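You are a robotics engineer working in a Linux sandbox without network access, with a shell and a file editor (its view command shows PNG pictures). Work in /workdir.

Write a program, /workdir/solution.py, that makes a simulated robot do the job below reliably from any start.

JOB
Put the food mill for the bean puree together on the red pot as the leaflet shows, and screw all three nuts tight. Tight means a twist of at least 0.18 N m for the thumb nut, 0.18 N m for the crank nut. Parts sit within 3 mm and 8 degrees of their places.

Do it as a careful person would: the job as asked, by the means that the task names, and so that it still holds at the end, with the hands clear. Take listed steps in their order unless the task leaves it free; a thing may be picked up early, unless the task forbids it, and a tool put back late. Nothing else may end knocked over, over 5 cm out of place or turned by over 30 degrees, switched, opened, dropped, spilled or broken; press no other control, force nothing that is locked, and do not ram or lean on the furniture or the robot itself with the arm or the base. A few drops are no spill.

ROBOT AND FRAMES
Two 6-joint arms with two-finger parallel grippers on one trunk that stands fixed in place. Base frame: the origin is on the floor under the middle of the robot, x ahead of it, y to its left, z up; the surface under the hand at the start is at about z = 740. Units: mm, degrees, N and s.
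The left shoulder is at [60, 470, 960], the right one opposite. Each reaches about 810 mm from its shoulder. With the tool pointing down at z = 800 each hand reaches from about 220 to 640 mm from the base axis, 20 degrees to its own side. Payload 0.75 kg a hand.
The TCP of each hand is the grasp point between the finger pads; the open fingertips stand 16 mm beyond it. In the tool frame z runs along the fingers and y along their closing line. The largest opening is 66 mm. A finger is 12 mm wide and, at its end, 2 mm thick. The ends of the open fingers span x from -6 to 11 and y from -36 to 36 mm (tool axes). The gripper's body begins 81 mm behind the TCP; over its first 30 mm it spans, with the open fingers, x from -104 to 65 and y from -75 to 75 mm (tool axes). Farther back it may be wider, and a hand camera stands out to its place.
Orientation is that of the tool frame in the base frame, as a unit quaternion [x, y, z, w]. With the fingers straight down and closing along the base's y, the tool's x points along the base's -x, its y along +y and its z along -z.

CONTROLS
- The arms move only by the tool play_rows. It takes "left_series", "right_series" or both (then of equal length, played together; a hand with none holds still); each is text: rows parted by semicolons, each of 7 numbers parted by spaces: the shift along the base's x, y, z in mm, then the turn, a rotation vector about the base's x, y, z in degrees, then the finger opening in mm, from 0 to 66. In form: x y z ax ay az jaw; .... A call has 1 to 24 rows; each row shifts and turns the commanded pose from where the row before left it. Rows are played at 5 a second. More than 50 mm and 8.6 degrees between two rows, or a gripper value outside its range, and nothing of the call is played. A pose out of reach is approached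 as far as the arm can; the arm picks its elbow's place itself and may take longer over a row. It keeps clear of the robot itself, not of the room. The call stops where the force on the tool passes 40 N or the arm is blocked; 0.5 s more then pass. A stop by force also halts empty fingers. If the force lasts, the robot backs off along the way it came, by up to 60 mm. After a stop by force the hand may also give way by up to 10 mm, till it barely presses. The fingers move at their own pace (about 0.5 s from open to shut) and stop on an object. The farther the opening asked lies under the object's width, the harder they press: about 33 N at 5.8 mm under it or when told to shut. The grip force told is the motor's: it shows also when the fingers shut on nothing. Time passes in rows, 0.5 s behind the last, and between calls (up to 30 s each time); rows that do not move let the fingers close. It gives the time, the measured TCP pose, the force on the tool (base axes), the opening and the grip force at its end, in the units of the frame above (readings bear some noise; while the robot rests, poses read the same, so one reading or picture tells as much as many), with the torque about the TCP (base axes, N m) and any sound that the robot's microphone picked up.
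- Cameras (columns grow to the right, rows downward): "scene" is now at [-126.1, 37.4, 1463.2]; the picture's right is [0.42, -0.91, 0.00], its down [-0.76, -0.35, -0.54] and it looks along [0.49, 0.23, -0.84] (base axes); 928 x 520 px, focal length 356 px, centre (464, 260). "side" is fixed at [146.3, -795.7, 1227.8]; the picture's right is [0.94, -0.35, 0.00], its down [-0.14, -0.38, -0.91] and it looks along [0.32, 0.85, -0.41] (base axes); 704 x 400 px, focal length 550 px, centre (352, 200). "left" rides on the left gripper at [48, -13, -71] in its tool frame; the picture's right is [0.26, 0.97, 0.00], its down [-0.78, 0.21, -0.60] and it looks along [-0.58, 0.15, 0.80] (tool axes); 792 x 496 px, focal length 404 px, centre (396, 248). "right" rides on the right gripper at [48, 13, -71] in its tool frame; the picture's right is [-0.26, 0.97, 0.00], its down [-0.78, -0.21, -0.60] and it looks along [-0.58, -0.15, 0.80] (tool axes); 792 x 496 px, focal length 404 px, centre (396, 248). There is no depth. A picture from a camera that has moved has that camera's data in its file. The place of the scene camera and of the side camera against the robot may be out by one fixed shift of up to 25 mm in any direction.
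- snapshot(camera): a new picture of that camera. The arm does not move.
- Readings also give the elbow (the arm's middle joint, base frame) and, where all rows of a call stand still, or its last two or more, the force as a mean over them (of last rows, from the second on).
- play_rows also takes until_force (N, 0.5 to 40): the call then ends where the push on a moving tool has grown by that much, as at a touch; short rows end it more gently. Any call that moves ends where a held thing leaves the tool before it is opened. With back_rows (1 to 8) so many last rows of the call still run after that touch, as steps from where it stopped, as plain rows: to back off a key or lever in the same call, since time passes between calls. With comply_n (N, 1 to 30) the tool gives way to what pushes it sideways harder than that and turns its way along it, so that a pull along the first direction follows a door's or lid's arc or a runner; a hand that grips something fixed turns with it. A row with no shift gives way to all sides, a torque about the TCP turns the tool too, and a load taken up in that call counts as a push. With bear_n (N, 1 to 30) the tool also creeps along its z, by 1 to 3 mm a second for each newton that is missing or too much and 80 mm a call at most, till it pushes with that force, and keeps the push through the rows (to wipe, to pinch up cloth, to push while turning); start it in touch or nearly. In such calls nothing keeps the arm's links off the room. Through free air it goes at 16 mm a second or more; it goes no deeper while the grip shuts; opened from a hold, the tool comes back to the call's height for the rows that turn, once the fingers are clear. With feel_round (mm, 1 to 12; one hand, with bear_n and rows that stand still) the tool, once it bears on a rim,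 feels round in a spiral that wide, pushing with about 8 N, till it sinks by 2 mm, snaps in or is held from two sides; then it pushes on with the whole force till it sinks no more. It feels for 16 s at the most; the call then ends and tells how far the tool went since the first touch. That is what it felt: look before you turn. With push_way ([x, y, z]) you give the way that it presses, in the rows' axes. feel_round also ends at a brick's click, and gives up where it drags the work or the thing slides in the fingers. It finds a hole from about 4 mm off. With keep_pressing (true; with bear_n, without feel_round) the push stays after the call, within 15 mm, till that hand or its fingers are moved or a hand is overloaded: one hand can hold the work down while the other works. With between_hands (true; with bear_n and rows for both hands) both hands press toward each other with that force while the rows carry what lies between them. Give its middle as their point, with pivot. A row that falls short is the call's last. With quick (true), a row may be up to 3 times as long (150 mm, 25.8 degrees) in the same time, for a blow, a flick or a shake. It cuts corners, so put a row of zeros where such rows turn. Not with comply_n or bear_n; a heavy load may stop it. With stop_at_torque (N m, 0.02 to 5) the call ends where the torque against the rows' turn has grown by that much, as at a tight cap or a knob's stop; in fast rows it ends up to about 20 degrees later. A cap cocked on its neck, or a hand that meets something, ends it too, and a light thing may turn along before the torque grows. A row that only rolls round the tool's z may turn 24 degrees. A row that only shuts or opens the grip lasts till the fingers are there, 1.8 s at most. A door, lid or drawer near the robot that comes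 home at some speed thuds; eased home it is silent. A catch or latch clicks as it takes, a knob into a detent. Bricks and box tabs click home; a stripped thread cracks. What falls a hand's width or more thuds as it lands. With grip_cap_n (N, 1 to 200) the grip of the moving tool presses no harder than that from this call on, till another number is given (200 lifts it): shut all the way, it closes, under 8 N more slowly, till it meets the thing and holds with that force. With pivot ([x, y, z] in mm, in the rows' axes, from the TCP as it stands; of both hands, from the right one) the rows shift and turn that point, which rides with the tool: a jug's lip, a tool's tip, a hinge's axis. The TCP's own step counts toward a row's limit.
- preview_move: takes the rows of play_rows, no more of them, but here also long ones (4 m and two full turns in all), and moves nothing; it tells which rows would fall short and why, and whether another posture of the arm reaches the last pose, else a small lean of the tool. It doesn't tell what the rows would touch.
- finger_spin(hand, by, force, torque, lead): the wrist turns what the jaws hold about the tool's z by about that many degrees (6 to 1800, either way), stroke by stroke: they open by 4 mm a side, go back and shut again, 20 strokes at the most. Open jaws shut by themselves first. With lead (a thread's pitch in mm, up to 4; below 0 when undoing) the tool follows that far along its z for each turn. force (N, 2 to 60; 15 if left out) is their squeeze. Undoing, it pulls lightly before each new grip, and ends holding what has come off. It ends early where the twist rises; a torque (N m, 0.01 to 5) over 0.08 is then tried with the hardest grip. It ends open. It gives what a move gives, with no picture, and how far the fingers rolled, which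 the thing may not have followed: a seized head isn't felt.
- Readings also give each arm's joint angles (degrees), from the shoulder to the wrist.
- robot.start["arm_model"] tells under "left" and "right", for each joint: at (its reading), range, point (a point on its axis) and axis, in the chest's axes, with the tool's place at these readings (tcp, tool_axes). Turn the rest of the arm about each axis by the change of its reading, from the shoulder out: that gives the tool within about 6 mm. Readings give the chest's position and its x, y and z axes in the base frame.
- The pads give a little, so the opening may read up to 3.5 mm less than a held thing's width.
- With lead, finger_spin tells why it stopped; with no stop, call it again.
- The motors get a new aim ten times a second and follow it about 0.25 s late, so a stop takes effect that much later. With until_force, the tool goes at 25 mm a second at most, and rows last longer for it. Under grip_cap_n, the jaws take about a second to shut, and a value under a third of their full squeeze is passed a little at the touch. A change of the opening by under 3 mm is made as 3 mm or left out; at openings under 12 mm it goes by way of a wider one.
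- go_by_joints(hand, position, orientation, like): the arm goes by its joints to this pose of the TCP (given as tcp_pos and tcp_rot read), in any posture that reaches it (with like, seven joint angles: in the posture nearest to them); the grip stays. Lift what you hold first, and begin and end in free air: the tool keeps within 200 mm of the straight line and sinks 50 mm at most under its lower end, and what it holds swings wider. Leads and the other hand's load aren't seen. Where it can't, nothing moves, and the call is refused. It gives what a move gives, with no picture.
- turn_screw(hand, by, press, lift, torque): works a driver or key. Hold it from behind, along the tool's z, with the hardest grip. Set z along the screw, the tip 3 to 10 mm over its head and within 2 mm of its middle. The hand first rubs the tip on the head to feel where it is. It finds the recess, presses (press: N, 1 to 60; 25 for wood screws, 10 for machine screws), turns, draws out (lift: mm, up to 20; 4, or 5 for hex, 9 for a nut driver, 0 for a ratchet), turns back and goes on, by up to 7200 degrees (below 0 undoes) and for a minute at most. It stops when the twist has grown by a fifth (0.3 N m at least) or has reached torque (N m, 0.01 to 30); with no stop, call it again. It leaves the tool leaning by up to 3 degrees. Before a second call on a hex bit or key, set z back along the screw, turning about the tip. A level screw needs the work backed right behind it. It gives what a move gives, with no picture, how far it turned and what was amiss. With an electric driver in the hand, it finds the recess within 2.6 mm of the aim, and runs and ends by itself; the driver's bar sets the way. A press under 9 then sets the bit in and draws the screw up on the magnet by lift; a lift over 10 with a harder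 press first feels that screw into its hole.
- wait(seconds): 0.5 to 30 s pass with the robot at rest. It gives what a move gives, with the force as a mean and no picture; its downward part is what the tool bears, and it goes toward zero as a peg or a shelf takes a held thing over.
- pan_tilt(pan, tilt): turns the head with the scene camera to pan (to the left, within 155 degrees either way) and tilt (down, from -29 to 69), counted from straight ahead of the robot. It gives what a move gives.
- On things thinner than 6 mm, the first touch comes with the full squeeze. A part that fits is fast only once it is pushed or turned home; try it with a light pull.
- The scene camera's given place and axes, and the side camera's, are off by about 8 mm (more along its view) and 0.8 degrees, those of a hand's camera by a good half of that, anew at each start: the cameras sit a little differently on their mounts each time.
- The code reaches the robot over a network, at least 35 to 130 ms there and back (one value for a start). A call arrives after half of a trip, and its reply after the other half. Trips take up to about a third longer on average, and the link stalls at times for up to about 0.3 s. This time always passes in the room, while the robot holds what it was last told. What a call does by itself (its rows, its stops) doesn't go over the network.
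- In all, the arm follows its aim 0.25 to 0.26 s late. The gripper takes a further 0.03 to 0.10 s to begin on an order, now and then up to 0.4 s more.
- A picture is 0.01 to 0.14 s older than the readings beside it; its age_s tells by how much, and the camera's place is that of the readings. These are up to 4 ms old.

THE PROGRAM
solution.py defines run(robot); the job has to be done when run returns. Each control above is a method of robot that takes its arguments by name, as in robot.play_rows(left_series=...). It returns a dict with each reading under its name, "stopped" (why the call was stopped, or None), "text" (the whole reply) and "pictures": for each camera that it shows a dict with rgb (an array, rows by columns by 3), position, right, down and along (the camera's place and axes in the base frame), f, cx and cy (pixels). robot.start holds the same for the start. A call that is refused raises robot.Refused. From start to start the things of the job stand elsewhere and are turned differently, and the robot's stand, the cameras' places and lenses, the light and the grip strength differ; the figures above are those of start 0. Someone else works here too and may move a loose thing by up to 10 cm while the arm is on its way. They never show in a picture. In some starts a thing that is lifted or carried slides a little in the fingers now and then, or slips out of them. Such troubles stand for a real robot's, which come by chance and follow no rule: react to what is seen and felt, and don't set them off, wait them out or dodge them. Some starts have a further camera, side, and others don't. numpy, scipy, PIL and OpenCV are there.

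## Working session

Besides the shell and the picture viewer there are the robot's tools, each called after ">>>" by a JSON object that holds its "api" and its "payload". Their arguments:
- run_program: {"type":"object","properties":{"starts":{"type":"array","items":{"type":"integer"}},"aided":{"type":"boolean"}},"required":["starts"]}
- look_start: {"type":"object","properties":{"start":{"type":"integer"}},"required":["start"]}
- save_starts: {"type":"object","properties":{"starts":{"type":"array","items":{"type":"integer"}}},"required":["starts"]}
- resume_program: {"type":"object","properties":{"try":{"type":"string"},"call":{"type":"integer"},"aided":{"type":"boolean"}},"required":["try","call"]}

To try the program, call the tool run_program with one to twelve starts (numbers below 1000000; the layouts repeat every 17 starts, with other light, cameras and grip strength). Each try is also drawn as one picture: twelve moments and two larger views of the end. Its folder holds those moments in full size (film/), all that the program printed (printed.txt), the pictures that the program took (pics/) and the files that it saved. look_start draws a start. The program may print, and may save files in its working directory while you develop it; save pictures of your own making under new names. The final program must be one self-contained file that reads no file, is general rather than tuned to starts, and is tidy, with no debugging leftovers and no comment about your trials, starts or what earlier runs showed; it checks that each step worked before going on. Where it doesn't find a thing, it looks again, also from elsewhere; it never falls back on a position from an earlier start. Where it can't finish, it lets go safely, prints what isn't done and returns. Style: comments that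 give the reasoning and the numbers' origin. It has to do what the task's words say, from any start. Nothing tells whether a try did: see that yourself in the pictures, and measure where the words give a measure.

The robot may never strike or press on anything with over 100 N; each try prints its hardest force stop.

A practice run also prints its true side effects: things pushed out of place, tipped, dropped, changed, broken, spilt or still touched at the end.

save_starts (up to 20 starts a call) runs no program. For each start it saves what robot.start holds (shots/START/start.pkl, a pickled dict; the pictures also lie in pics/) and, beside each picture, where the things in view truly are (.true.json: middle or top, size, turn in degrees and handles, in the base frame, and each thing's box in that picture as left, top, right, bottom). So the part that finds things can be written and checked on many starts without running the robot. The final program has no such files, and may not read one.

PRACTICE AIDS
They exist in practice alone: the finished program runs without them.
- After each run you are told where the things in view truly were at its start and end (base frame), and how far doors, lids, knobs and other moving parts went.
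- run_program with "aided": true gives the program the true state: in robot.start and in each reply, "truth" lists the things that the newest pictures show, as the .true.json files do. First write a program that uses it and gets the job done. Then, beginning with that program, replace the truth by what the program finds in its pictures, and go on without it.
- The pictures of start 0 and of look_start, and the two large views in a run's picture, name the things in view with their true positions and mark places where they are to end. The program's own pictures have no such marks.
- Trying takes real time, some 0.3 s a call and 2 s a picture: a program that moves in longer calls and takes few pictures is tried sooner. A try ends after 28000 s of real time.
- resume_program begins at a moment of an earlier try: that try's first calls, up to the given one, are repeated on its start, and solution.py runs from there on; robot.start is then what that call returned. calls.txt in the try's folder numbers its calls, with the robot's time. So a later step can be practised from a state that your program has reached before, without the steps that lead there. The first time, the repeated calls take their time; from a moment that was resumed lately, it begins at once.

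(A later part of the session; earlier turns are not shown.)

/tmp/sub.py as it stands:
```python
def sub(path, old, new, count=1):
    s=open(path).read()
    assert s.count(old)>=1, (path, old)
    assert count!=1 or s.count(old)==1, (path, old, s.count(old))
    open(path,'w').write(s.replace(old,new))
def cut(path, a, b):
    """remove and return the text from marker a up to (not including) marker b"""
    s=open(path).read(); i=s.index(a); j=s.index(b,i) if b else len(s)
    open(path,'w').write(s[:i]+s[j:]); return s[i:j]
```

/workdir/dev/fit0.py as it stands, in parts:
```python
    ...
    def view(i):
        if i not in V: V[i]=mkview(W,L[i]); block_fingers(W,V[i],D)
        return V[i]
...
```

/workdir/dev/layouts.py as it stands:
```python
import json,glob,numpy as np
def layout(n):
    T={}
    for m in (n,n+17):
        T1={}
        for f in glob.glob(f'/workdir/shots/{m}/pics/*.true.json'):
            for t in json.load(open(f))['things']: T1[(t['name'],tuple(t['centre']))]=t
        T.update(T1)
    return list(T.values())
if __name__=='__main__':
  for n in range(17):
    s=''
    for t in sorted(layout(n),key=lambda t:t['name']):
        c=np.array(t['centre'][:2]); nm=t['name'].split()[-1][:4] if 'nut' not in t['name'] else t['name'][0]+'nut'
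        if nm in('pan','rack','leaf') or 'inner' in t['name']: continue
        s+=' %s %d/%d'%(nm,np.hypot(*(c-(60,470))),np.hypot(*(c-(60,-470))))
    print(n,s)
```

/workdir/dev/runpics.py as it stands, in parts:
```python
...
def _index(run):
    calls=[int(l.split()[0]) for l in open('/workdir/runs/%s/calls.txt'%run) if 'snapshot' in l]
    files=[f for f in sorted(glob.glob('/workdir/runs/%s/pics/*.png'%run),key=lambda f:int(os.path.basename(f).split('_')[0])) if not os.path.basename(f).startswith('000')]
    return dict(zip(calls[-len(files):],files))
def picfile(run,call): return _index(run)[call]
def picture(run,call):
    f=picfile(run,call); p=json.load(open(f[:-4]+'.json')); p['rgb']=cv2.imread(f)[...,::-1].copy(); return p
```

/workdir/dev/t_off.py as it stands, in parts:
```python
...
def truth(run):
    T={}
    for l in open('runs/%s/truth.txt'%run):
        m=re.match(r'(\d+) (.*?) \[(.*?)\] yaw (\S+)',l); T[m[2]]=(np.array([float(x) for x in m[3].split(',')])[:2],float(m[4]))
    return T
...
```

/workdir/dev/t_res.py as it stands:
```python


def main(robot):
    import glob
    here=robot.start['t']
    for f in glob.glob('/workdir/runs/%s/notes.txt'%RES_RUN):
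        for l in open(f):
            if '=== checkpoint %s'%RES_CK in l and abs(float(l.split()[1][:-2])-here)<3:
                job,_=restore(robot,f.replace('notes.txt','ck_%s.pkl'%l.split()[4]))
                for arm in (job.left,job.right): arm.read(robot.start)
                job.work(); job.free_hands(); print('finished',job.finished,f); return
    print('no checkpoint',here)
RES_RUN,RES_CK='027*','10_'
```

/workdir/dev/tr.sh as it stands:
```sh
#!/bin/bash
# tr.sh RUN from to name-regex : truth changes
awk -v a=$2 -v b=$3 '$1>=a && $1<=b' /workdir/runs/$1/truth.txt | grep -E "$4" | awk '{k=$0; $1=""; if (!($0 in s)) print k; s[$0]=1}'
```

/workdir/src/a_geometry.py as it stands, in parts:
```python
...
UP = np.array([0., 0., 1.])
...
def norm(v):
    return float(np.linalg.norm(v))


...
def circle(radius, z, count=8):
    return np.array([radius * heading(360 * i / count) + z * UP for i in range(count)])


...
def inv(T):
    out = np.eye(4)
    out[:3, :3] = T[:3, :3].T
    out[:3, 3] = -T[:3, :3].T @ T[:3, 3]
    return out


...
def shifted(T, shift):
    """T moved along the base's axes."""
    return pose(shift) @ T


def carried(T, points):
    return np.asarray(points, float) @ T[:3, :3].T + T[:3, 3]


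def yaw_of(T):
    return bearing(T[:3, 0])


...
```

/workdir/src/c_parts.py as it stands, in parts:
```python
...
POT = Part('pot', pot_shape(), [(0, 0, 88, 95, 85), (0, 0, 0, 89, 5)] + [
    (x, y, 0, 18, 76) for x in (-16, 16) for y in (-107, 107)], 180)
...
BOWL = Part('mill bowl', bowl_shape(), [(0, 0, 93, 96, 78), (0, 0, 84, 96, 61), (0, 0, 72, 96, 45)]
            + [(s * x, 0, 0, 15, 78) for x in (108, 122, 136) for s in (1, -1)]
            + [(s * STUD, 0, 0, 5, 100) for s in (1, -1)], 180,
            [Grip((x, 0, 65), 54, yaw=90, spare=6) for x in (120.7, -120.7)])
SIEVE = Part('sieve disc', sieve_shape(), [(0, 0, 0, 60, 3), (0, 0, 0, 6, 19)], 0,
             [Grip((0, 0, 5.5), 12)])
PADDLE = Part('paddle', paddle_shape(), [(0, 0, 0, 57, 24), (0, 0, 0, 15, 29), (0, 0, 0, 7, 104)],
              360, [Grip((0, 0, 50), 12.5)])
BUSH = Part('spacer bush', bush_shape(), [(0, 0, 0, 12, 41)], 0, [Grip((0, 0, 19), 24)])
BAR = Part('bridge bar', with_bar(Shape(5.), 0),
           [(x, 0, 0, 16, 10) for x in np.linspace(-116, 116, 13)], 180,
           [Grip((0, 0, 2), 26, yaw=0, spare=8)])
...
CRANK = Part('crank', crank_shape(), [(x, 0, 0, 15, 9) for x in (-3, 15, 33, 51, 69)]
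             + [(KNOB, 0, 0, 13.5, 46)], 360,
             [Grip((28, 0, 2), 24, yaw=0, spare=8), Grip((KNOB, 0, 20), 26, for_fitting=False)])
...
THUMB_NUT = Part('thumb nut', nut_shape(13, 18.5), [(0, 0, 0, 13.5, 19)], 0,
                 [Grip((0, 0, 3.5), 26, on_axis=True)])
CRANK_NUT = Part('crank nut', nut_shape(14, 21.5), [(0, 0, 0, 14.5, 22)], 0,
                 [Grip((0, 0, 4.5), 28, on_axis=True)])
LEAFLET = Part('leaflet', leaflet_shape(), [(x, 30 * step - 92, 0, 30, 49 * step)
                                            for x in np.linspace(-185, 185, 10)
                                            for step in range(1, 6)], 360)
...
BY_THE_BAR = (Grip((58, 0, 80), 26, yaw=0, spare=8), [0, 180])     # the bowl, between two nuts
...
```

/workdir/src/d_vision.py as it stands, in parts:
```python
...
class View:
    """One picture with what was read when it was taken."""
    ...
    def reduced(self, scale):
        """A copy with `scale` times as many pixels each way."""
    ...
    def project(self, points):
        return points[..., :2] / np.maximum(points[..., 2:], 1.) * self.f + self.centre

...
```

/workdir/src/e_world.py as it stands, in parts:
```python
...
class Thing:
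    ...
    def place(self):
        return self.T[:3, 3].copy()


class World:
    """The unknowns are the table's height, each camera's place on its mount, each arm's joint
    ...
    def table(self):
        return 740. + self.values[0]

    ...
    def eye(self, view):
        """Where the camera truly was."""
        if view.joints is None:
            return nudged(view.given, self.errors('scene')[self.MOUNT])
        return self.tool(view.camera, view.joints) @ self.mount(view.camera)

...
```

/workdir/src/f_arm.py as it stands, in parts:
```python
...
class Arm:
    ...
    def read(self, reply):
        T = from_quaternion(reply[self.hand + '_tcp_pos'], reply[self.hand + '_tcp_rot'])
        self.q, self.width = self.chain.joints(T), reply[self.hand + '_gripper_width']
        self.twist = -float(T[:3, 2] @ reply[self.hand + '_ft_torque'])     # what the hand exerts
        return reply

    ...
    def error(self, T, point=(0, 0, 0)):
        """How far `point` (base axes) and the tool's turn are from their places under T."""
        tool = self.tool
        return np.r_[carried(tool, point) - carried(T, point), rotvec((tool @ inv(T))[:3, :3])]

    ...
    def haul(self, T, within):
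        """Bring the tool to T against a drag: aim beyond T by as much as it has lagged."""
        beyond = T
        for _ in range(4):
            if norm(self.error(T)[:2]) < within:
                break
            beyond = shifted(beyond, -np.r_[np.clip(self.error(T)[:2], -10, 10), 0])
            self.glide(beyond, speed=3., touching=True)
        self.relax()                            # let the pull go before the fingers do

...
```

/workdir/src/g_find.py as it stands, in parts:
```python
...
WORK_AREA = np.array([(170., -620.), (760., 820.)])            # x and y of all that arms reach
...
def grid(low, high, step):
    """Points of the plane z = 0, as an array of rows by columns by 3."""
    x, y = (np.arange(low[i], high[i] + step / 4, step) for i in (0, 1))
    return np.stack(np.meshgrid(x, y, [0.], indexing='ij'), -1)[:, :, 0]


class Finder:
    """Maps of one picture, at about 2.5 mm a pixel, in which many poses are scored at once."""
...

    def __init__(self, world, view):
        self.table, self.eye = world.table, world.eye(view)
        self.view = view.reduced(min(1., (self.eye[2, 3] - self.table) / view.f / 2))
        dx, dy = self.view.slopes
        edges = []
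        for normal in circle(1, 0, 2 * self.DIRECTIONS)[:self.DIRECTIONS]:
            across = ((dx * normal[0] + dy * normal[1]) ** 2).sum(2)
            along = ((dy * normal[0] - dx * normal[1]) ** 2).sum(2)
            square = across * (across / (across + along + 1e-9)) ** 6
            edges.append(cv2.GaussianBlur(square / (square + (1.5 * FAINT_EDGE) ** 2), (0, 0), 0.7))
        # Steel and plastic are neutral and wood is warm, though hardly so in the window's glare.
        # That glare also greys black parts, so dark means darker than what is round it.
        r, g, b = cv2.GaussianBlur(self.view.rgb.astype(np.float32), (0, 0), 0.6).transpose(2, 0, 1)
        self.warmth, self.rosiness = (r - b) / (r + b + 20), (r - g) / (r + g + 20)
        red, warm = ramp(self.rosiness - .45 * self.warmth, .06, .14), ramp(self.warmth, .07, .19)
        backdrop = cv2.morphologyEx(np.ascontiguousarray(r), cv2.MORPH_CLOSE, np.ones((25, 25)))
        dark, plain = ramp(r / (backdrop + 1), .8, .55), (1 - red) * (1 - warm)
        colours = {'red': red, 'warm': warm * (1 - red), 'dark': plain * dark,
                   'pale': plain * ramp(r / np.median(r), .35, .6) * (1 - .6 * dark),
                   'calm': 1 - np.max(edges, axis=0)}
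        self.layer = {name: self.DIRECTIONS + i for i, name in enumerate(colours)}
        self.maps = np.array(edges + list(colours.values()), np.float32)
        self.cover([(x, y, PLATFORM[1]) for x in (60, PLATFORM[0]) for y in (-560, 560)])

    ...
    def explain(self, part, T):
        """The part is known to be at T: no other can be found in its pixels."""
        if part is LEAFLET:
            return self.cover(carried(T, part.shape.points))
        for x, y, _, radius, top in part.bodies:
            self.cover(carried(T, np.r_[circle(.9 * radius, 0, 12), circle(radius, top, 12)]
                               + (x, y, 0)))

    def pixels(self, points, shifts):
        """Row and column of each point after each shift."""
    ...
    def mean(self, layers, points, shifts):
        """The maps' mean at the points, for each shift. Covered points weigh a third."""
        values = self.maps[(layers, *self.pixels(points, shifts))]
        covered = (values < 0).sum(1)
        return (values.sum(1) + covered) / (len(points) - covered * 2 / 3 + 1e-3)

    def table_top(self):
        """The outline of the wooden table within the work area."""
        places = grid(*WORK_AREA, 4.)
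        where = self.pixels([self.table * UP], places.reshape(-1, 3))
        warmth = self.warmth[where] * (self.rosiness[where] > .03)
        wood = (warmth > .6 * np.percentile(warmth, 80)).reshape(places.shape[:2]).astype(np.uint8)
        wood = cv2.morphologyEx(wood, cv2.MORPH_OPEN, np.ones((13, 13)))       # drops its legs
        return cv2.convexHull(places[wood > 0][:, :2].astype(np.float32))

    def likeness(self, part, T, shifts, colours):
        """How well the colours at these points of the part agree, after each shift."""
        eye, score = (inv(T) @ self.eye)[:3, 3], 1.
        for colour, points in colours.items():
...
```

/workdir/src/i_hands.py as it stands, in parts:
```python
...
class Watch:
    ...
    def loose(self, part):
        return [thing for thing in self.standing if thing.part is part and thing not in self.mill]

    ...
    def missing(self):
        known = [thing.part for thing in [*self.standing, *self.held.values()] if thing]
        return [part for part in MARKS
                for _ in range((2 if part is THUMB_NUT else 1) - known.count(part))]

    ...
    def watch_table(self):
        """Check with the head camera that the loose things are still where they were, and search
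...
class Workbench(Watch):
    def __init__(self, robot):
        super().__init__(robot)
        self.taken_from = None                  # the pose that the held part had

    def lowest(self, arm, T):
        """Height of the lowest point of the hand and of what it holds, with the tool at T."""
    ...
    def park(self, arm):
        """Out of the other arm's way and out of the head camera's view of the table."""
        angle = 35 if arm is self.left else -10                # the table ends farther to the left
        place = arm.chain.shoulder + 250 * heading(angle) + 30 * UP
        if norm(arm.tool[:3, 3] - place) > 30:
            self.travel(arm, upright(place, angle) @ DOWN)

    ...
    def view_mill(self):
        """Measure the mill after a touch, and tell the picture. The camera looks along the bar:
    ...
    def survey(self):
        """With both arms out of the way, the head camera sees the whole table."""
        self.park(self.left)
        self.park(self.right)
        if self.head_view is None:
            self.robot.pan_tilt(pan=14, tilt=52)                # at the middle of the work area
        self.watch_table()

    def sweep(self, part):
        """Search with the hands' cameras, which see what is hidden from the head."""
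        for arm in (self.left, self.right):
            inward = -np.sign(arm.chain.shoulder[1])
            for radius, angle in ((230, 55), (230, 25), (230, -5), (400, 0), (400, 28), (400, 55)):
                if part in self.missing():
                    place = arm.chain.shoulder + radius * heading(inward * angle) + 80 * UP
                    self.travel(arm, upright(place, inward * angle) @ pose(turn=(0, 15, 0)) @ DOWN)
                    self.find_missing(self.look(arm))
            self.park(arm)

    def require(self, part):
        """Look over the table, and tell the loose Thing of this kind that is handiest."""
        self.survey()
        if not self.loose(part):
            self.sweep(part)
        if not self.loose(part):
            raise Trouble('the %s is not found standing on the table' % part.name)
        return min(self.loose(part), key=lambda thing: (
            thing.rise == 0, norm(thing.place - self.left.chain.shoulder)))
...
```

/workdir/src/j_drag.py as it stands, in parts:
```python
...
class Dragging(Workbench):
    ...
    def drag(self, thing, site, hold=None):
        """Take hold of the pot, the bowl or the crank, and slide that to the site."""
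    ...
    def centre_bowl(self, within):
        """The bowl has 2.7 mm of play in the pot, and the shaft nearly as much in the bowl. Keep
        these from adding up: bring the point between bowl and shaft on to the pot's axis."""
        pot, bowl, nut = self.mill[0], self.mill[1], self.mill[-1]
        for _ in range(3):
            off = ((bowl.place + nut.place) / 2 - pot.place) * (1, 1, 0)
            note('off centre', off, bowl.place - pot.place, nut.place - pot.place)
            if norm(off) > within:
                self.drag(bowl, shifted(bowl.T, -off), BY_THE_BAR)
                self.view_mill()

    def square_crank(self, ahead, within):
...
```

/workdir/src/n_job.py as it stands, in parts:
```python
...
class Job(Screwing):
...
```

```bash
cd /workdir && ls runs/026_start41/pics | head -12 | tail -4; ls runs/027_start52/pics | head -12 | tail -4; cat dev/runpics.py; cat > dev/t_first.py <<'EOF'
"""replay the first survey of runs"""
exec(open("/workdir/dev/sim.py").read()); exec(open('/workdir/dev/runpics.py').read())
import time
def note(*a): pass
def trace(*a): pass
ims=[]
for run in sys.argv[1:]:
    n=int(run.split('start')[1]); start=pickle.load(open('shots/%d/start.pkl'%(n%17),'rb'))
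    f=sorted(glob.glob('runs/%s/pics/*_scene.png'%run))[1]; j=json.load(open(f[:-3]+'json'))
    call=min(c for c in _index(run) if c>0 and 'scene' in picfile(run,c))
    class R: pass
    r=R(); r.start=start; r.snapshot=lambda camera:{'pictures':{'scene':picture(run,call)}}
    w=Watch(r); w.watch_table()
    print(run,call,'missing',[p.name for p in w.missing()])
    v=w.head_view; im=np.ascontiguousarray(v.rgb[...,::-1]); 
    P=np.c_[w.table_top[:,0],np.full(len(w.table_top),740)]
    cv2.polylines(im,[v.project(carried(inv(w.world.eye(v)),P)).astype(np.int32)],True,(0,255,0),1)
    for t in w.standing: cv2.circle(im,tuple(v.project(carried(inv(w.world.eye(v)),t.place)).astype(int)),2,(255,0,0),-1)
    ims.append(cv2.resize(im[60:360,200:760],None,fx=1.6,fy=1.6,interpolation=cv2.INTER_CUBIC))
cv2.imwrite('/tmp/a.png',np.vstack(ims))
EOF
python dev/t_first.py 027_start59 026_start41 027_start52; grep -E "^4 (mill paddle|crank nut)" runs/026_start41/truth.txt;  grep -E "^4 (sieve|crank nut)" runs/027_start52/truth.txt
```

```text
005_scene.json
005_scene.png
008_left.json
008_left.png
005_scene.json
005_scene.png
008_left.json
008_left.png
import glob,json,cv2,numpy as np,functools,os
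@functools.lru_cache(None)
def _index(run):
    calls=[int(l.split()[0]) for l in open('/workdir/runs/%s/calls.txt'%run) if 'snapshot' in l]
    files=[f for f in sorted(glob.glob('/workdir/runs/%s/pics/*.png'%run),key=lambda f:int(os.path.basename(f).split('_')[0])) if not os.path.basename(f).startswith('000')]
    return dict(zip(calls[-len(files):],files))
def picfile(run,call): return _index(run)[call]
def picture(run,call):
    f=picfile(run,call); p=json.load(open(f[:-4]+'.json')); p['rgb']=cv2.imread(f)[...,::-1].copy(); return p
027_start59 4 missing ['mill bowl']
026_start41 4 missing ['paddle', 'crank nut']
027_start52 4 missing ['sieve disc', 'crank nut']
4 mill paddle [560.0, -98.0, 792.0] yaw -87.0 tilt 0 [740.0, 844.0]
4 crank nut [579.0, -211.0, 751.0] yaw 136.0 tilt 0 [740.0, 762.0]
4 sieve disc [647.0, -141.0, 749.0] yaw -116.0 tilt 0 [740.0, 759.0]
4 crank nut [524.0, -145.0, 751.0] yaw -169.0 tilt 0 [740.0, 762.0]
```

View /tmp/a.png

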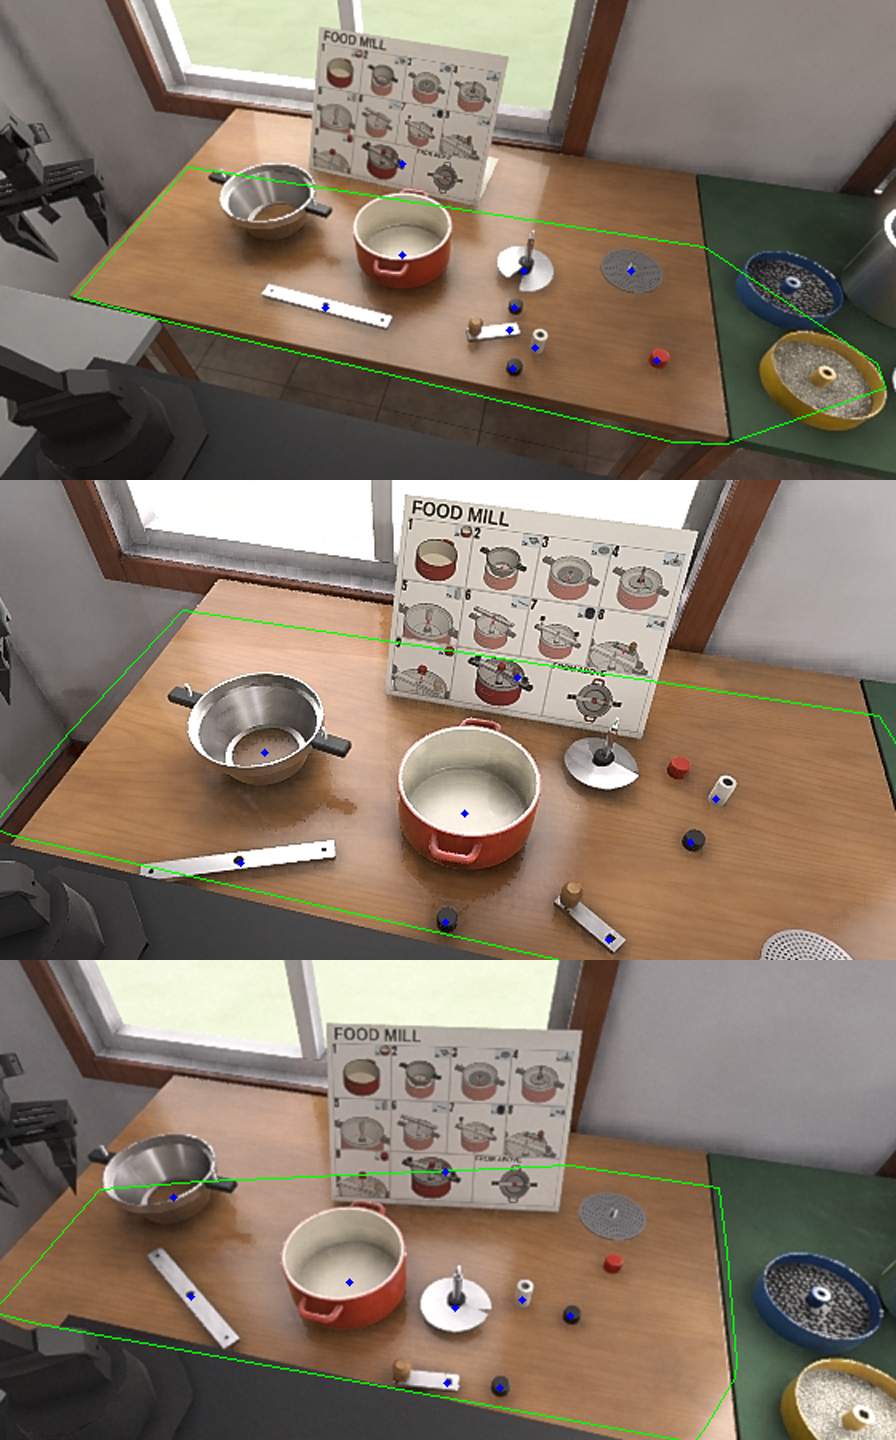

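```bash
cd /workdir && cat > dev/t_first2.py <<'EOF'
"""replay the first survey of runs, with scores"""
exec(open("/workdir/dev/sim.py").read()); exec(open('/workdir/dev/runpics.py').read())
def note(*a): pass
def trace(*a): pass
S=Finder.search; A=Watch.fit_anew
def search(s,part,*a):
    r=S(s,part,*a); print(' ',part.name,[('%.2f'%x,T[:2,3].round().tolist(),round(yaw_of(T))) for x,T in r]); 
    if part is BOWL or part is PADDLE or part is SIEVE: cv2.imwrite('/tmp/b_%s_%s.png'%(run,part.name[:4]),np.where(s.view.blocked[...,None]>0,s.view.rgb//3,s.view.rgb)[...,::-1])
    return r
def anew(s,view,part,T):
    f=A(s,view,part,T); print('       fit %.2f %.2f'%(f.support,f.shown),(s.world.eye(view)@f.T)[:2,3].round()); return f
Finder.search=search; Watch.fit_anew=anew
for run in sys.argv[1:]:
    n=int(run.split('start')[1]); start=pickle.load(open('shots/%d/start.pkl'%(n%17),'rb'))
    call=min(c for c in _index(run) if c>0 and 'scene' in picfile(run,c))
    class R: pass
    r=R(); r.start=start; r.snapshot=lambda camera:{'pictures':{'scene':picture(run,call)}}
    w=Watch(r); w.watch_table()
    print(run,call,'missing',[p.name for p in w.missing()])
EOF
python dev/t_first2.py 027_start59 026_start41 027_start52 | grep -A3 -E "^  (leaflet|mill bowl|paddle|sieve|crank nut)|missing" | cut -c1-200
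```

```text
  leaflet [('0.39', [898.0, 320.0], -96), ('0.29', [888.0, 313.0], -93), ('0.26', [900.0, 354.0], -96)]
       fit 0.82 1.00 [889. 316.]
  mill bowl [('0.28', [410.0, -475.0], 102), ('0.28', [427.0, -457.0], 108), ('0.21', [512.0, -586.0], 24)]
       fit 0.32 1.00 [ 410. -467.]
       fit 0.31 1.00 [ 422. -456.]
       fit 0.31 1.00 [ 507. -583.]
  paddle [('0.42', [610.0, -6.0], 174), ('0.16', [658.0, -400.0], -162), ('0.18', [656.0, -486.0], -150)]
       fit 0.74 1.00 [605.  -3.]
  sieve disc [('0.48', [664.0, -215.0], 0), ('0.22', [685.0, 635.0], 0), ('0.24', [374.0, -414.0], 0)]
       fit 0.75 1.00 [ 658. -211.]
  bridge bar [('0.53', [427.0, 342.0], 85), ('0.50', [426.0, 340.0], 85), ('0.32', [440.0, -366.0], 0)]
       fit 0.92 1.00 [423. 343.]
--
  crank nut [('0.48', [450.0, -254.0], 0), ('0.11', [373.0, -16.0], 0), ('0.10', [507.0, -2.0], 0)]
       fit 0.78 1.00 [ 447. -253.]
  thumb nut [('0.52', [506.0, -2.0], 0), ('0.58', [374.0, -18.0], 0), ('0.44', [726.0, 725.0], 0)]
       fit 0.89 1.00 [506.   0.]
--
027_start59 4 missing ['mill bowl']
  pot [('0.31', [432.0, 92.0], 96), ('0.11', [648.0, 168.0], 144), ('0.11', [650.0, 168.0], 144)]
       fit 0.85 1.00 [420.  91.]
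  leaflet [('0.37', [765.0, 52.0], -90), ('0.33', [722.0, 58.0], -90), ('0.20', [944.0, -492.0], -108)]
       fit 0.33 1.00 [767.  50.]
       fit 0.88 1.00 [712.  59.]
  mill bowl [('0.45', [472.0, 422.0], 78), ('0.20', [294.0, -604.0], 30), ('0.14', [493.0, -556.0], 36)]
       fit 0.73 1.00 [454. 415.]
  paddle [('0.35', [562.0, -92.0], -72), ('0.16', [524.0, -560.0], -162), ('0.11', [478.0, -563.0], -132)]
       fit 0.31 1.00 [566. -80.]
       fit 0.36 1.00 [ 513. -552.]
  sieve disc [('0.58', [290.0, -367.0], 0), ('0.31', [558.0, -94.0], 0), ('0.18', [394.0, -576.0], 0)]
       fit 0.91 1.00 [ 274. -359.]
  bridge bar [('0.53', [272.0, 376.0], 112), ('0.31', [295.0, 745.0], 0), ('0.36', [292.0, 328.0], 112)]
       fit 0.89 1.00 [256. 371.]
--
  crank nut [('0.53', [586.0, -208.0], 0), ('0.14', [396.0, 705.0], 0), ('0.12', [450.0, -228.0], 0)]
       fit 0.29 1.00 [ 581. -210.]
       fit 0.41 1.00 [388. 707.]
  thumb nut [('0.53', [452.0, -228.0], 0), ('0.50', [582.0, -95.0], 0), ('0.47', [252.0, 80.0], 0)]
--
026_start41 4 missing ['paddle', 'crank nut']
  pot [('0.47', [398.0, 276.0], 84), ('0.08', [630.0, 288.0], 78), ('0.08', [664.0, 248.0], 150)]
       fit 0.83 1.00 [391. 275.]
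  leaflet [('0.43', [714.0, 178.0], -81), ('0.42', [713.0, 178.0], -81), ('0.36', [732.0, 174.0], -78)]
       fit 0.88 1.00 [688. 176.]
       fit 0.88 1.00 [688. 176.]
  mill bowl [('0.41', [512.0, 672.0], 90), ('0.15', [474.0, 700.0], 102), ('0.14', [404.0, 570.0], 12)]
       fit 0.68 1.00 [502. 666.]
  paddle [('0.50', [396.0, 95.0], -78), ('0.07', [648.0, -146.0], -6), ('0.07', [206.0, 663.0], -36)]
       fit 0.74 1.00 [379.  99.]
  sieve disc [('0.50', [672.0, -145.0], 0), ('0.51', [672.0, -144.0], 0), ('0.14', [214.0, 682.0], 0)]
       fit 0.08 1.00 [ 677. -149.]
       fit 0.08 1.00 [ 677. -148.]
       fit 0.28 1.00 [210. 678.]
--
  crank nut [('0.61', [545.0, -148.0], 0), ('0.52', [542.0, -144.0], 0), ('0.12', [420.0, -88.0], 0)]
       fit 0.29 1.00 [ 538. -139.]
       fit 0.29 1.00 [ 537. -139.]
  thumb nut [('0.63', [270.0, 4.0], 0), ('0.56', [420.0, -87.0], 0), ('0.28', [568.0, 583.0], 0)]
--
027_start52 4 missing ['sieve disc', 'crank nut']
```

```bash
cd /workdir && python - <<'EOF'
exec(open('/tmp/sub.py').read())
sub('src/g_find.py','''    def __init__(self, world, view):
        self.table, self.eye = world.table, world.eye(view)
        self.view = view.reduced(''','''    def __init__(self, world, view):
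        self.world, self.table, self.eye = world, world.table, world.eye(view)
        self.view = view.reduced(''')
sub('src/g_find.py','''        """The part is known to be at T: no other can be found in its pixels."""
''','''        """The part is known to be at T: no other can be found in its pixels. Measuring it has
        also told more about the camera."""
        self.table, self.eye = self.world.table, self.world.eye(self.view)
''')
sub('src/g_find.py','''        wood = cv2.morphologyEx(wood, cv2.MORPH_OPEN, np.ones((13, 13)))       # drops its legs
        return cv2.convexHull(places[wood > 0][:, :2].astype(np.float32))
''','''        wood = cv2.morphologyEx(wood, cv2.MORPH_OPEN, np.ones((13, 13)))       # drops its legs
        # Parts may cut the wood into patches, but yellow things lie far off, on the next table.
        _, patches = cv2.connectedComponents(cv2.dilate(wood, np.ones((15, 15))))
        wood = (wood > 0) & (patches == np.bincount(patches[wood > 0]).argmax())
        return cv2.convexHull(places[wood][:, :2].astype(np.float32))
''')
EOF
cat > dev/t_first.py <<'EOF'
"""replay the first survey of runs"""
exec(open("/workdir/dev/sim.py").read()); exec(open('/workdir/dev/runpics.py').read())
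import time
def note(*a): pass
def trace(*a): pass
ims=[]
NAMES={'enamel pot':POT,'mill bowl':BOWL,'sieve disc':SIEVE,'mill paddle':PADDLE,'spacer bush':BUSH,'bridge bar':BAR,'crank':CRANK,'thumb nut':THUMB_NUT,'crank nut':CRANK_NUT}
import re
for d in sorted(sum((glob.glob('runs/'+a) for a in sys.argv[1:]),[])):
    run=d[5:]
    n=int(run.split('start')[1]); start=pickle.load(open('shots/%d/start.pkl'%(n%17),'rb'))
    call=min(c for c in _index(run) if c>0 and 'scene' in picfile(run,c))
    class R: pass
    r=R(); r.start=start; r.snapshot=lambda camera:{'pictures':{'scene':picture(run,call)}}
    t0=time.time(); w=Watch(r); w.watch_table()
    T=[(NAMES[m[2]],np.array([float(x) for x in m[3].split(',')])[:2]) for m in (re.match(r'(\d+) (.*?) \[(.*?)\] yaw (\S+)',l) for l in open(d+'/truth.txt')) if int(m[1])==call]
    err=[min([norm(t.place[:2]-p) for q,p in T if q is t.part]+[999])-(33 if t.part is CRANK else 0) for t in w.standing if t.part is not LEAFLET]
    print(run,call,'missing',[p.name for p in w.missing()],'worst %.0f'%max(err),'table',w.table_top.min(0),w.table_top.max(0),'%.0fs'%(time.time()-t0),flush=True)
    v=w.head_view; im=np.ascontiguousarray(v.rgb[...,::-1]); 
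    P=np.c_[w.table_top[:,0],np.full(len(w.table_top),740)]
    cv2.polylines(im,[v.project(carried(inv(w.world.eye(v)),P)).astype(np.int32)],True,(0,255,0),2)
    for t in w.standing: cv2.circle(im,tuple(v.project(carried(inv(w.world.eye(v)),t.place)).astype(int)),3,(255,0,0),-1)
    ims.append(cv2.resize(im,(464,260),interpolation=cv2.INTER_AREA))
ims+=[0*ims[0]]*(-len(ims)%4)
cv2.imwrite('/tmp/a.png',np.vstack([np.hstack(ims[i:i+4]) for i in range(0,len(ims),4)]))
EOF
python dev/t_first.py '026*' '027*'
```

```text
026_start35 4 missing ['pot', 'mill bowl', 'bridge bar', 'crank'] worst 9 table [[ 230. -320.]] [[758. 236.]] 11s
026_start37 4 missing [] worst 15 table [[ 218. -416.]] [[758. 788.]] 20s
026_start38 4 missing ['pot', 'mill bowl', 'bridge bar', 'crank'] worst 23 table [[ 254. -472.]] [[758.  36.]] 12s
026_start40 4 missing [] worst 24 table [[ 226. -540.]] [[758. 712.]] 17s
026_start41 4 missing [] worst 18 table [[ 222. -520.]] [[758. 736.]] 16s
026_start45 4 missing ['mill bowl', 'bridge bar', 'thumb nut'] worst 178 table [[ 262. -404.]] [[758. 264.]] 12s
026_start47 4 missing ['pot', 'mill bowl', 'bridge bar', 'thumb nut'] worst 18 table [[ 262. -384.]] [[758. 144.]] 12s
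026_start48 4 missing [] worst 5 table [[ 234. -376.]] [[758. 820.]] 18s
027_start50 4 missing [] worst 28 table [[ 198. -424.]] [[758. 780.]] 15s
027_start51 4 missing ['mill bowl', 'bridge bar'] worst 9 table [[ 222. -468.]] [[758. 268.]] 12s
027_start52 4 missing [] worst 11 table [[ 194. -328.]] [[758. 820.]] 16s
027_start53 4 missing [] worst 25 table [[ 222. -552.]] [[758. 704.]] 17s
027_start54 4 missing [] worst 26 table [[ 226. -400.]] [[758. 820.]] 17s
027_start56 5 missing ['mill bowl', 'bridge bar'] worst 13 table [[ 226. -612.]] [[758.  92.]] 14s
027_start59 4 missing ['pot', 'paddle', 'sieve disc', 'crank', 'spacer bush', 'crank nut', 'thumb nut', 'thumb nut'] worst 38 table [[322. 388.]] [[758. 820.]] 8s
027_start60 4 missing ['pot', 'mill bowl', 'bridge bar', 'thumb nut'] worst 12 table [[ 230. -356.]] [[758.  28.]] 8s
027_start61 4 missing [] worst 9 table [[ 234. -468.]] [[758. 744.]] 13s
027_start63 4 missing ['mill bowl', 'bridge bar'] worst 10 table [[ 234. -440.]] [[758. 248.]] 9s
027_start66 4 missing [] worst 8 table [[ 222. -520.]] [[758. 728.]] 14s
027_start67 4 missing [] worst 32 table [[ 222. -424.]] [[758. 800.]] 15s
```

```bash
cd /workdir && python - <<'EOF'
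exec(open('/tmp/sub.py').read())
sub('src/g_find.py','''        # Parts may cut the wood into patches, but yellow things lie far off, on the next table.
        _, patches = cv2.connectedComponents(cv2.dilate(wood, np.ones((15, 15))))
        wood = (wood > 0) & (patches == np.bincount(patches[wood > 0]).argmax())
        return cv2.convexHull(places[wood][:, :2].astype(np.float32))
''','''        return cv2.convexHull(places[wood > 0][:, :2].astype(np.float32))
''')
EOF
cat > /tmp/hue.py <<'EOF'
exec(open("/workdir/dev/sim.py").read()); exec(open('/workdir/dev/runpics.py').read())
for d in sorted(glob.glob('runs/02[67]*')):
    run=d[5:]; n=int(run.split('start')[1]); start=pickle.load(open('shots/%d/start.pkl'%(n%17),'rb'))
    call=min(c for c in _index(run) if c>0 and 'scene' in picfile(run,c))
    w=World(start); s=Finder(w,View('scene',picture(run,call)))
    places = grid(*WORK_AREA, 4.); P=places.reshape(-1,3)
    where = s.pixels([s.table * UP], P)
    wa,ro=s.warmth[where][:,0],s.rosiness[where][:,0]; wa2=wa*(ro>.03)
    wood=(wa2>.6*np.percentile(wa2,80)).reshape(places.shape[:2]).astype(np.uint8)
    op=cv2.morphologyEx(wood, cv2.MORPH_OPEN, np.ones((13, 13))).ravel()>0
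    n,lab=cv2.connectedComponents(op.reshape(wood.shape).astype(np.uint8)); lab=lab.ravel()
    print(run[-2:],'all',np.percentile((ro/wa)[op],[1,10,50,99]).round(2),[(int((lab==k).sum()),int(P[lab==k,1].mean()),round(float(np.median((ro/wa)[lab==k])),2)) for k in range(1,n)], 'yellow',np.percentile((ro/wa)[(wa>.3)&(ro<.3*wa)],[10,50,90]).round(2) if ((wa>.3)&(ro<.3*wa)).any() else '')
EOF
python /tmp/hue.py 2>&1 | grep -v -i warn | cut -c1-220
```

```text
  print(run[-2:],'all',np.percentile((ro/wa)[op],[1,10,50,99]).round(2),[(int((lab==k).sum()),int(P[lab==k,1].mean()),round(float(np.median((ro/wa)[lab==k])),2)) for k in range(1,n)], 'yellow',np.percentile((ro/wa)[(wa>.
  print(run[-2:],'all',np.percentile((ro/wa)[op],[1,10,50,99]).round(2),[(int((lab==k).sum()),int(P[lab==k,1].mean()),round(float(np.median((ro/wa)[lab==k])),2)) for k in range(1,n)], 'yellow',np.percentile((ro/wa)[(wa>.
35 all [0.46 0.47 0.5  0.75] [(6084, 649, 0.48), (235, 366, 0.5), (11311, -124, 0.51), (1313, 228, 0.55), (140, 804, 0.5)] yellow [0.19 0.23 0.3 ]
37 all [0.45 0.46 0.49 0.75] [(22087, 144, 0.49), (1374, 163, 0.55), (856, 52, 0.48)] yellow [0.2  0.22 0.28]
38 all [0.46 0.48 0.5  0.82] [(459, -282, 0.51), (9543, -247, 0.51), (1436, 364, 0.51), (6335, 622, 0.49), (1253, 114, 0.64), (1258, 368, 0.51), (501, -1, 0.51)] yellow [0.17 0.19 0.2 ]
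40 all [0.44 0.46 0.49 0.76] [(12985, -289, 0.49), (8396, 495, 0.47), (1406, 98, 0.6), (667, -58, 0.47)] yellow [0.15 0.17 0.17]
41 all [0.45 0.47 0.49 0.76] [(474, -476, 0.5), (11558, -297, 0.49), (3071, 105, 0.52), (7242, 562, 0.49), (140, -606, 0.19), (505, 214, 0.49), (340, 0, 0.48)] yellow [0.16 0.19 0.2 ]
45 all [0.44 0.46 0.49 0.8 ] [(11712, -169, 0.49), (7030, 613, 0.48), (1547, 176, 0.56), (169, 328, 0.48), (228, 744, 0.47)] yellow [0.17 0.18 0.24]
47 all [0.44 0.46 0.48 0.79] [(10376, -194, 0.48), (169, 180, 0.52), (415, 368, 0.49), (8238, 645, 0.47), (1401, 195, 0.58), (773, 84, 0.47)] yellow [0.16 0.19 0.25]
48 all [0.47 0.49 0.51 0.78] [(11473, -173, 0.51), (7752, 552, 0.5), (1546, 229, 0.59), (1085, 772, 0.5), (617, 142, 0.51), (336, 430, 0.5)] yellow [0.19 0.21 0.29]
50 all [0.42 0.44 0.46 0.75] [(22998, 139, 0.46), (208, 316, 0.48), (252, 352, 0.48)] yellow [0.16 0.19 0.27]
51 all [0.41 0.43 0.44 0.76] [(12002, -267, 0.44), (323, -7, 0.46), (1830, 147, 0.49), (5554, 558, 0.44), (1525, 683, 0.45), (323, 269, 0.45), (178, 353, 0.46)] yellow [0.15 0.17 0.19]
52 all [0.47 0.49 0.51 0.79] [(5962, 652, 0.51), (11296, -113, 0.51), (1701, 232, 0.56), (260, 370, 0.55), (180, -86, 0.51)] yellow [0.19 0.21 0.29]
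53 all [0.43 0.45 0.46 0.76] [(13323, -287, 0.46), (7883, 512, 0.46), (1137, 36, 0.56), (1091, 299, 0.46), (823, 177, 0.46)] yellow [0.08 0.13 0.16]
54 all [0.42 0.43 0.45 0.78] [(22097, 174, 0.45), (1569, 194, 0.51), (841, 73, 0.45)] yellow [0.14 0.16 0.2 ]
56 all [0.42 0.44 0.46 0.78] [(798, -519, 0.48), (12532, -317, 0.46), (5932, 449, 0.45), (1249, 12, 0.57), (1494, 319, 0.47)] yellow 
59 all [0.44 0.45 0.48 0.8 ] [(8606, -191, 0.49), (8694, 628, 0.47), (1335, 211, 0.6), (91, -608, 0.27), (414, 129, 0.48), (213, 402, 0.47)] yellow [0.19 0.24 0.28]
60 all [0.44 0.48 0.5  0.77] [(5354, 654, 0.5), (10700, -175, 0.5), (457, 425, 0.52), (1152, 226, 0.57), (629, 158, 0.49), (331, 441, 0.48), (428, 790, 0.46)] yellow [0.18 0.22 0.27]
61 all [0.47 0.49 0.51 0.78] [(11469, -249, 0.51), (10217, 451, 0.51), (1040, 32, 0.5), (578, 259, 0.49), (510, 686, 0.55)] yellow [0.19 0.21 0.22]
63 all [0.47 0.48 0.5  0.78] [(7074, 573, 0.5), (12792, -185, 0.5), (1358, 158, 0.61), (693, 723, 0.53)] yellow [0.19 0.2  0.27]
66 all [0.42 0.46 0.48 0.77] [(22988, 35, 0.48), (187, -604, 0.19), (1452, 82, 0.56), (823, 253, 0.48), (279, -38, 0.48)] yellow [0.17 0.19 0.2 ]
67 all [0.43 0.44 0.46 0.75] [(23275, 156, 0.46)] yellow [0.17 0.19 0.27]
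```

```bash
cd /workdir && python - <<'EOF'
exec(open('/tmp/sub.py').read())
sub('src/g_find.py','''        warmth = self.warmth[where] * (self.rosiness[where] > .03)
''','''        warmth, rosiness = self.warmth[where], self.rosiness[where]
        warmth *= rosiness > np.maximum(.35 * warmth, .03)      # wood has 0.5 of it, yellow 0.2
''')
sub('src/i_hands.py','''    def sweep(self, part):
        """Search with the hands' cameras, which see what is hidden from the head."""''','''    def sweep(self):
        """Search with the hands' cameras, which see what is hidden from the head."""''')
sub('src/i_hands.py','''                if part in self.missing():
                    place''','''                if self.missing():
                    place''')
sub('src/i_hands.py','''            self.park(arm)

    def require(self, part):
        """Look over the table, and tell the loose Thing of this kind that is handiest."""
        self.survey()
        if not self.loose(part):
            self.sweep(part)
''','''            self.park(arm)
        self.unfound = self.missing()

    def require(self, part):
        """Look over the table, and tell the loose Thing of this kind that is handiest. The other
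        parts have to be found too, lest something is put down on one of them."""
        self.survey()
        if not self.loose(part) or self.missing() != self.unfound:
            self.sweep()
''')
sub('src/i_hands.py','''        self.taken_from = None                  # the pose that the held part had
''','''        self.taken_from = None                  # the pose that the held part had
        self.unfound = []                       # the parts that the last sweep missed
''')
EOF
python dev/t_first.py '026*' '027*'
```

```text
026_start35 4 missing [] worst 12 table [[ 174. -320.]] [[758. 820.]] 13s
026_start37 4 missing [] worst 15 table [[ 218. -416.]] [[758. 788.]] 14s
026_start38 4 missing [] worst 23 table [[ 254. -472.]] [[758. 740.]] 13s
026_start40 4 missing [] worst 24 table [[ 226. -540.]] [[758. 712.]] 13s
026_start41 4 missing [] worst 18 table [[ 222. -520.]] [[758. 736.]] 15s
026_start45 4 missing [] worst 16 table [[ 258. -404.]] [[758. 784.]] 14s
026_start47 4 missing [] worst 20 table [[ 266. -384.]] [[758. 820.]] 12s
026_start48 4 missing [] worst 5 table [[ 234. -376.]] [[758. 820.]] 12s
027_start50 4 missing [] worst 28 table [[ 198. -424.]] [[758. 780.]] 13s
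027_start51 4 missing [] worst 9 table [[ 222. -464.]] [[758. 760.]] 14s
027_start52 4 missing [] worst 11 table [[ 194. -328.]] [[758. 820.]] 11s
027_start53 4 missing [] worst 25 table [[ 222. -548.]] [[758. 704.]] 16s
027_start54 4 missing [] worst 26 table [[ 226. -400.]] [[758. 820.]] 14s
027_start56 5 missing [] worst 13 table [[ 226. -612.]] [[758. 604.]] 15s
027_start59 4 missing [] worst 12 table [[ 298. -360.]] [[758. 820.]] 14s
027_start60 4 missing [] worst 11 table [[ 198. -356.]] [[758. 820.]] 14s
027_start61 4 missing [] worst 9 table [[ 234. -468.]] [[758. 744.]] 16s
027_start63 4 missing [] worst 12 table [[ 230. -440.]] [[758. 768.]] 16s
027_start66 4 missing [] worst 8 table [[ 222. -516.]] [[758. 728.]] 15s
027_start67 4 missing [] worst 32 table [[ 222. -420.]] [[758. 800.]] 13s
```

```bash
cd /workdir && python build.py dev/hooks.py dev/t_res.py
```

```text
(no output)
```

>>> {"api": "resume_program", "payload": {"try": "027_start60", "call": 801, "aided": true}}

```text
start 60: the program ran to its end; ended at 1673 s after 47 calls; force stops 0; side effects: none; picture: runs/028_start60/film.png
truly, at the start (base frame, mm): enamel pot middle [457.0, 260.0, 782.0], turned -81.0 degrees; mill bowl middle [479.0, 578.0, 790.0], turned -96.0 degrees; sieve disc middle [463.0, -131.0, 749.0], turned -153.0 degrees; mill paddle middle [263.0, -229.0, 792.0], turned -138.0 degrees; spacer bush middle [597.0, -37.0, 761.0], turned 63.0 degrees; bridge bar middle [271.0, 548.0, 745.0], turned 100.0 degrees; crank middle [395.0, 58.0, 763.0], turned 146.0 degrees; thumb nut middle [278.0, 72.0, 749.0], turned -92.0 degrees; thumb nut middle [289.0, 8.0, 749.0], turned 93.0 degrees; crank nut middle [279.0, -60.0, 751.0], turned -77.0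 degrees; leaflet middle [732.0, 331.0, 873.0], turned -87.0 degrees
truly, at the end (base frame, mm): enamel pot middle [426.0, 214.0, 782.0], turned -79.0 degrees; mill bowl middle [425.0, 216.0, 817.0], turned -80.0 degrees; sieve disc middle [426.0, 215.0, 779.0], turned 158.0 degrees; mill paddle middle [426.0, 214.0, 825.0], turned -85.0 degrees; spacer bush middle [426.0, 214.0, 824.0], turned 128.0 degrees; bridge bar middle [426.0, 215.0, 850.0], turned 100.0 degrees; crank middle [433.0, 181.0, 879.0], turned -78.0 degrees; thumb nut middle [406.0, 327.0, 864.0], turned -97.0 degrees; thumb nut middle [445.0, 104.0, 864.0], turned -95.0 degrees; crank nut middle [426.0, 214.0, 876.0], turned -72.0 degrees; rice pan middle [312.0, -514.0, 761.0], turned -90.0 degrees; pan rack middle [330.0, -704.0, 796.0], turned -90.0 degrees; bean pan middle [510.0, -498.0, 761.0], turned -90.0 degrees; small inner pot middle [560.0, -704.0, 810.0], turned -90.0 degrees
finished True /workdir/runs/027_start60/notes.txt
```

```bash
cd /workdir && cat runs/028_start60/notes.txt && dev/tr.sh 028_start60 800 860 'bowl|pot|crank nut' | awk '{print $1,$2,$3,$4,$5,$6,$7,$8}' | paste - - - | head -40
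```

```text
[803 1596s] seen [True, True, True, None, None, False, True, True]
[803 1596s] bowl askew -1.27
[805 1600s] seen [True, True, True, None, None, False, True, True]
[805 1600s] crank askew -6.35
[814 1616s] gripped crank 24.7 [-0.62 -0.   -0.86]
[816 1619s] dragged [ 0.19 -0.25  0.1  -0.44  0.47 -0.17]
[820 1625s] seen [True, True, True, None, None, False, True, True]
[820 1625s] crank askew -0.93
[820 1625s] off centre [ 1.62 -1.68  0.  ] [ 1.45 -1.01 26.62] [  1.8   -2.36 125.61]
[829 1641s] gripped mill bowl 25.5 [ 0.13 -0.   -0.42]
[835 1651s] dragged [-1.02  1.14 -0.39 -0.04  0.18 -0.04]
[839 1656s] seen [True, True, True, None, None, False, True, True]
[839 1656s] off centre [-0.55  0.26  0.  ] [-0.92  1.04 26.59] [ -0.19  -0.52 125.2 ]
[839 1656s] off centre [-0.55  0.26  0.  ] [-0.92  1.04 26.59] [ -0.19  -0.52 125.2 ]
[841 1659s] seen [True, True, True, None, None, False, True, True]
[841 1659s] bowl askew -1.1
[843 1662s] seen [True, True, True, None, None, False, True, True]
[843 1662s] crank askew -1.04
[843 1662s] off centre [-0.42  0.05  0.  ] [-0.78  0.8  26.58] [ -0.06  -0.7  125.19]
[843 1662s] off centre [-0.42  0.05  0.  ] [-0.78  0.8  26.58] [ -0.06  -0.7  125.19]
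[843 1662s] off centre [-0.42  0.05  0.  ] [-0.78  0.8  26.58] [ -0.06  -0.7  125.19]
[843 1662s] === checkpoint 11_0 call 843 cpu 13
[848 1673s] end cpu 14
802 enamel pot [426.0, 214.0, 782.0] yaw -79.0	802 mill bowl [428.0, 213.0, 817.0] yaw -80.0	802 crank nut [429.0, 211.0, 876.0] yaw -78.0
814 crank nut [428.0, 212.0, 876.0] yaw -78.0	815 crank nut [429.0, 212.0, 876.0] yaw -72.0	817 crank nut [429.0, 211.0, 876.0] yaw -72.0
829 crank nut [428.0, 211.0, 876.0] yaw -72.0	831 mill bowl [427.0, 214.0, 817.0] yaw -80.0	831 crank nut [428.0, 212.0, 876.0] yaw -72.0
832 mill bowl [426.0, 215.0, 817.0] yaw -80.0	832 crank nut [426.0, 213.0, 876.0] yaw -72.0	833 crank nut [426.0, 214.0, 876.0] yaw -72.0
834 mill bowl [425.0, 216.0, 817.0] yaw -80.0		
```

```bash
cd /workdir && awk '$1>=826 && $1<=838' runs/028_start60/replies.txt | cut -c1-135; grep -n "haul" src/*.py
```

```text
826 play_rows 1638.1 L 420.00 266.50 869.00 29.30 19.00 0.00 102.30 0.50 57.80 -50.00 41.80 0.00 1.30 -0.70 2.60 0.09 0.07 -0.05 R 308.
828 play_rows 1640.4 L 418.50 266.30 863.50 29.50 19.40 0.00 102.80 0.10 57.00 -49.60 41.80 0.10 1.10 0.00 2.80 -0.03 0.08 -0.02 R 308.
829 play_rows 1641.4 L 418.40 266.60 863.00 29.50 19.50 0.00 102.80 0.10 57.10 -49.60 25.50 33.10 4.10 -0.50 7.40 0.11 0.38 0.03 R 308.
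830 play_rows 1642.8 L 418.20 266.70 863.20 29.50 19.50 0.00 102.80 0.10 57.10 -49.60 25.50 33.30 4.50 -3.50 -6.40 -0.12 -0.44 0.11 R 3
831 play_rows 1644.7 L 417.80 267.10 863.10 29.50 19.40 0.00 103.00 0.10 57.00 -49.60 25.50 32.40 8.20 -6.20 -4.70 -0.03 -0.08 0.11 R 3
832 play_rows 1646.6 L 416.50 268.40 863.00 29.40 19.10 0.00 103.50 0.20 56.90 -49.70 25.50 32.40 7.40 -5.50 -3.40 -0.09 -0.06 0.11 R 3
833 play_rows 1648.2 L 416.20 269.00 863.10 29.30 19.00 0.00 103.50 0.20 56.90 -50.00 25.50 32.80 4.30 -3.90 -5.70 -0.14 -0.32 0.14 R 3
834 play_rows 1649.8 L 416.20 269.20 863.10 29.30 19.00 0.00 103.50 0.20 56.90 -50.00 25.50 33.00 4.90 -3.70 -4.70 -0.16 0.17 0.02 R 30
835 play_rows 1650.7 L 416.20 269.20 863.10 29.30 19.00 0.00 103.50 0.20 56.90 -50.00 25.50 33.00 0.40 -1.20 -3.40 -0.01 -0.09 -0.01 R 
836 play_rows 1651.7 L 416.10 269.20 863.10 29.30 19.00 0.00 103.50 0.20 56.90 -50.00 48.30 0.10 -0.10 -0.70 -0.50 -0.01 -0.01 0.07 R 3
837 play_rows 1653.7 L 416.00 270.30 940.10 29.20 12.80 0.00 96.60 0.20 70.40 -50.00 48.30 0.00 -0.10 -0.40 -4.30 -0.02 -0.06 -0.08 R 3
838 play_rows 1656.2 L 412.30 280.50 1030.70 28.30 7.50 0.00 86.20 0.00 85.60 -50.90 66.10 0.00 -0.80 -0.40 -3.70 -0.08 -0.05 0.07 R 30
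src/f_arm.py:159:    def haul(self, T, within):
src/j_drag.py:122:        arm.haul(site @ G, within=.6)
```

```bash
cd /workdir && python - <<'EOF'
exec(open('/tmp/sub.py').read())
sub('src/f_arm.py','''        beyond = T
        for _ in range(4):
            if norm(self.error(T)[:2]) < within:
                break
            beyond = shifted(beyond, -np.r_[np.clip(self.error(T)[:2], -10, 10), 0])
''','''        beyond, first = T, self.error(T)[:2]
        for _ in range(4):
            lag = self.error(T)[:2]
            if lag @ first <= within * norm(first):             # there, or past it
                break
            beyond = shifted(beyond, -np.r_[np.clip(lag, -10, 10), 0])
''')
sub('src/j_drag.py','''            if norm(off) > within:
                self.drag(bowl, shifted(bowl.T, -off), BY_THE_BAR)
                self.view_mill()
''','''            if norm(off) < within:
                return
            self.drag(bowl, shifted(bowl.T, -off), BY_THE_BAR)
            self.view_mill()
''')
EOF
cat > dev/t_sweep.py <<'EOF'


def main(robot):
    job=Job(robot); job.survey(); was=list(job.standing)
    job.standing=[t for t in was if t.part is LEAFLET]
    job.sweep()
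    print('missing',[p.name for p in job.missing()])
    for t in job.standing:
        print(t.part.name,t.place[:2].round(),'off %.0f'%min(norm(t.place-o.place) for o in was if o.part is t.part),end='; ')
EOF
python build.py dev/hooks.py dev/t_sweep.py
```

```text
(no output)
```

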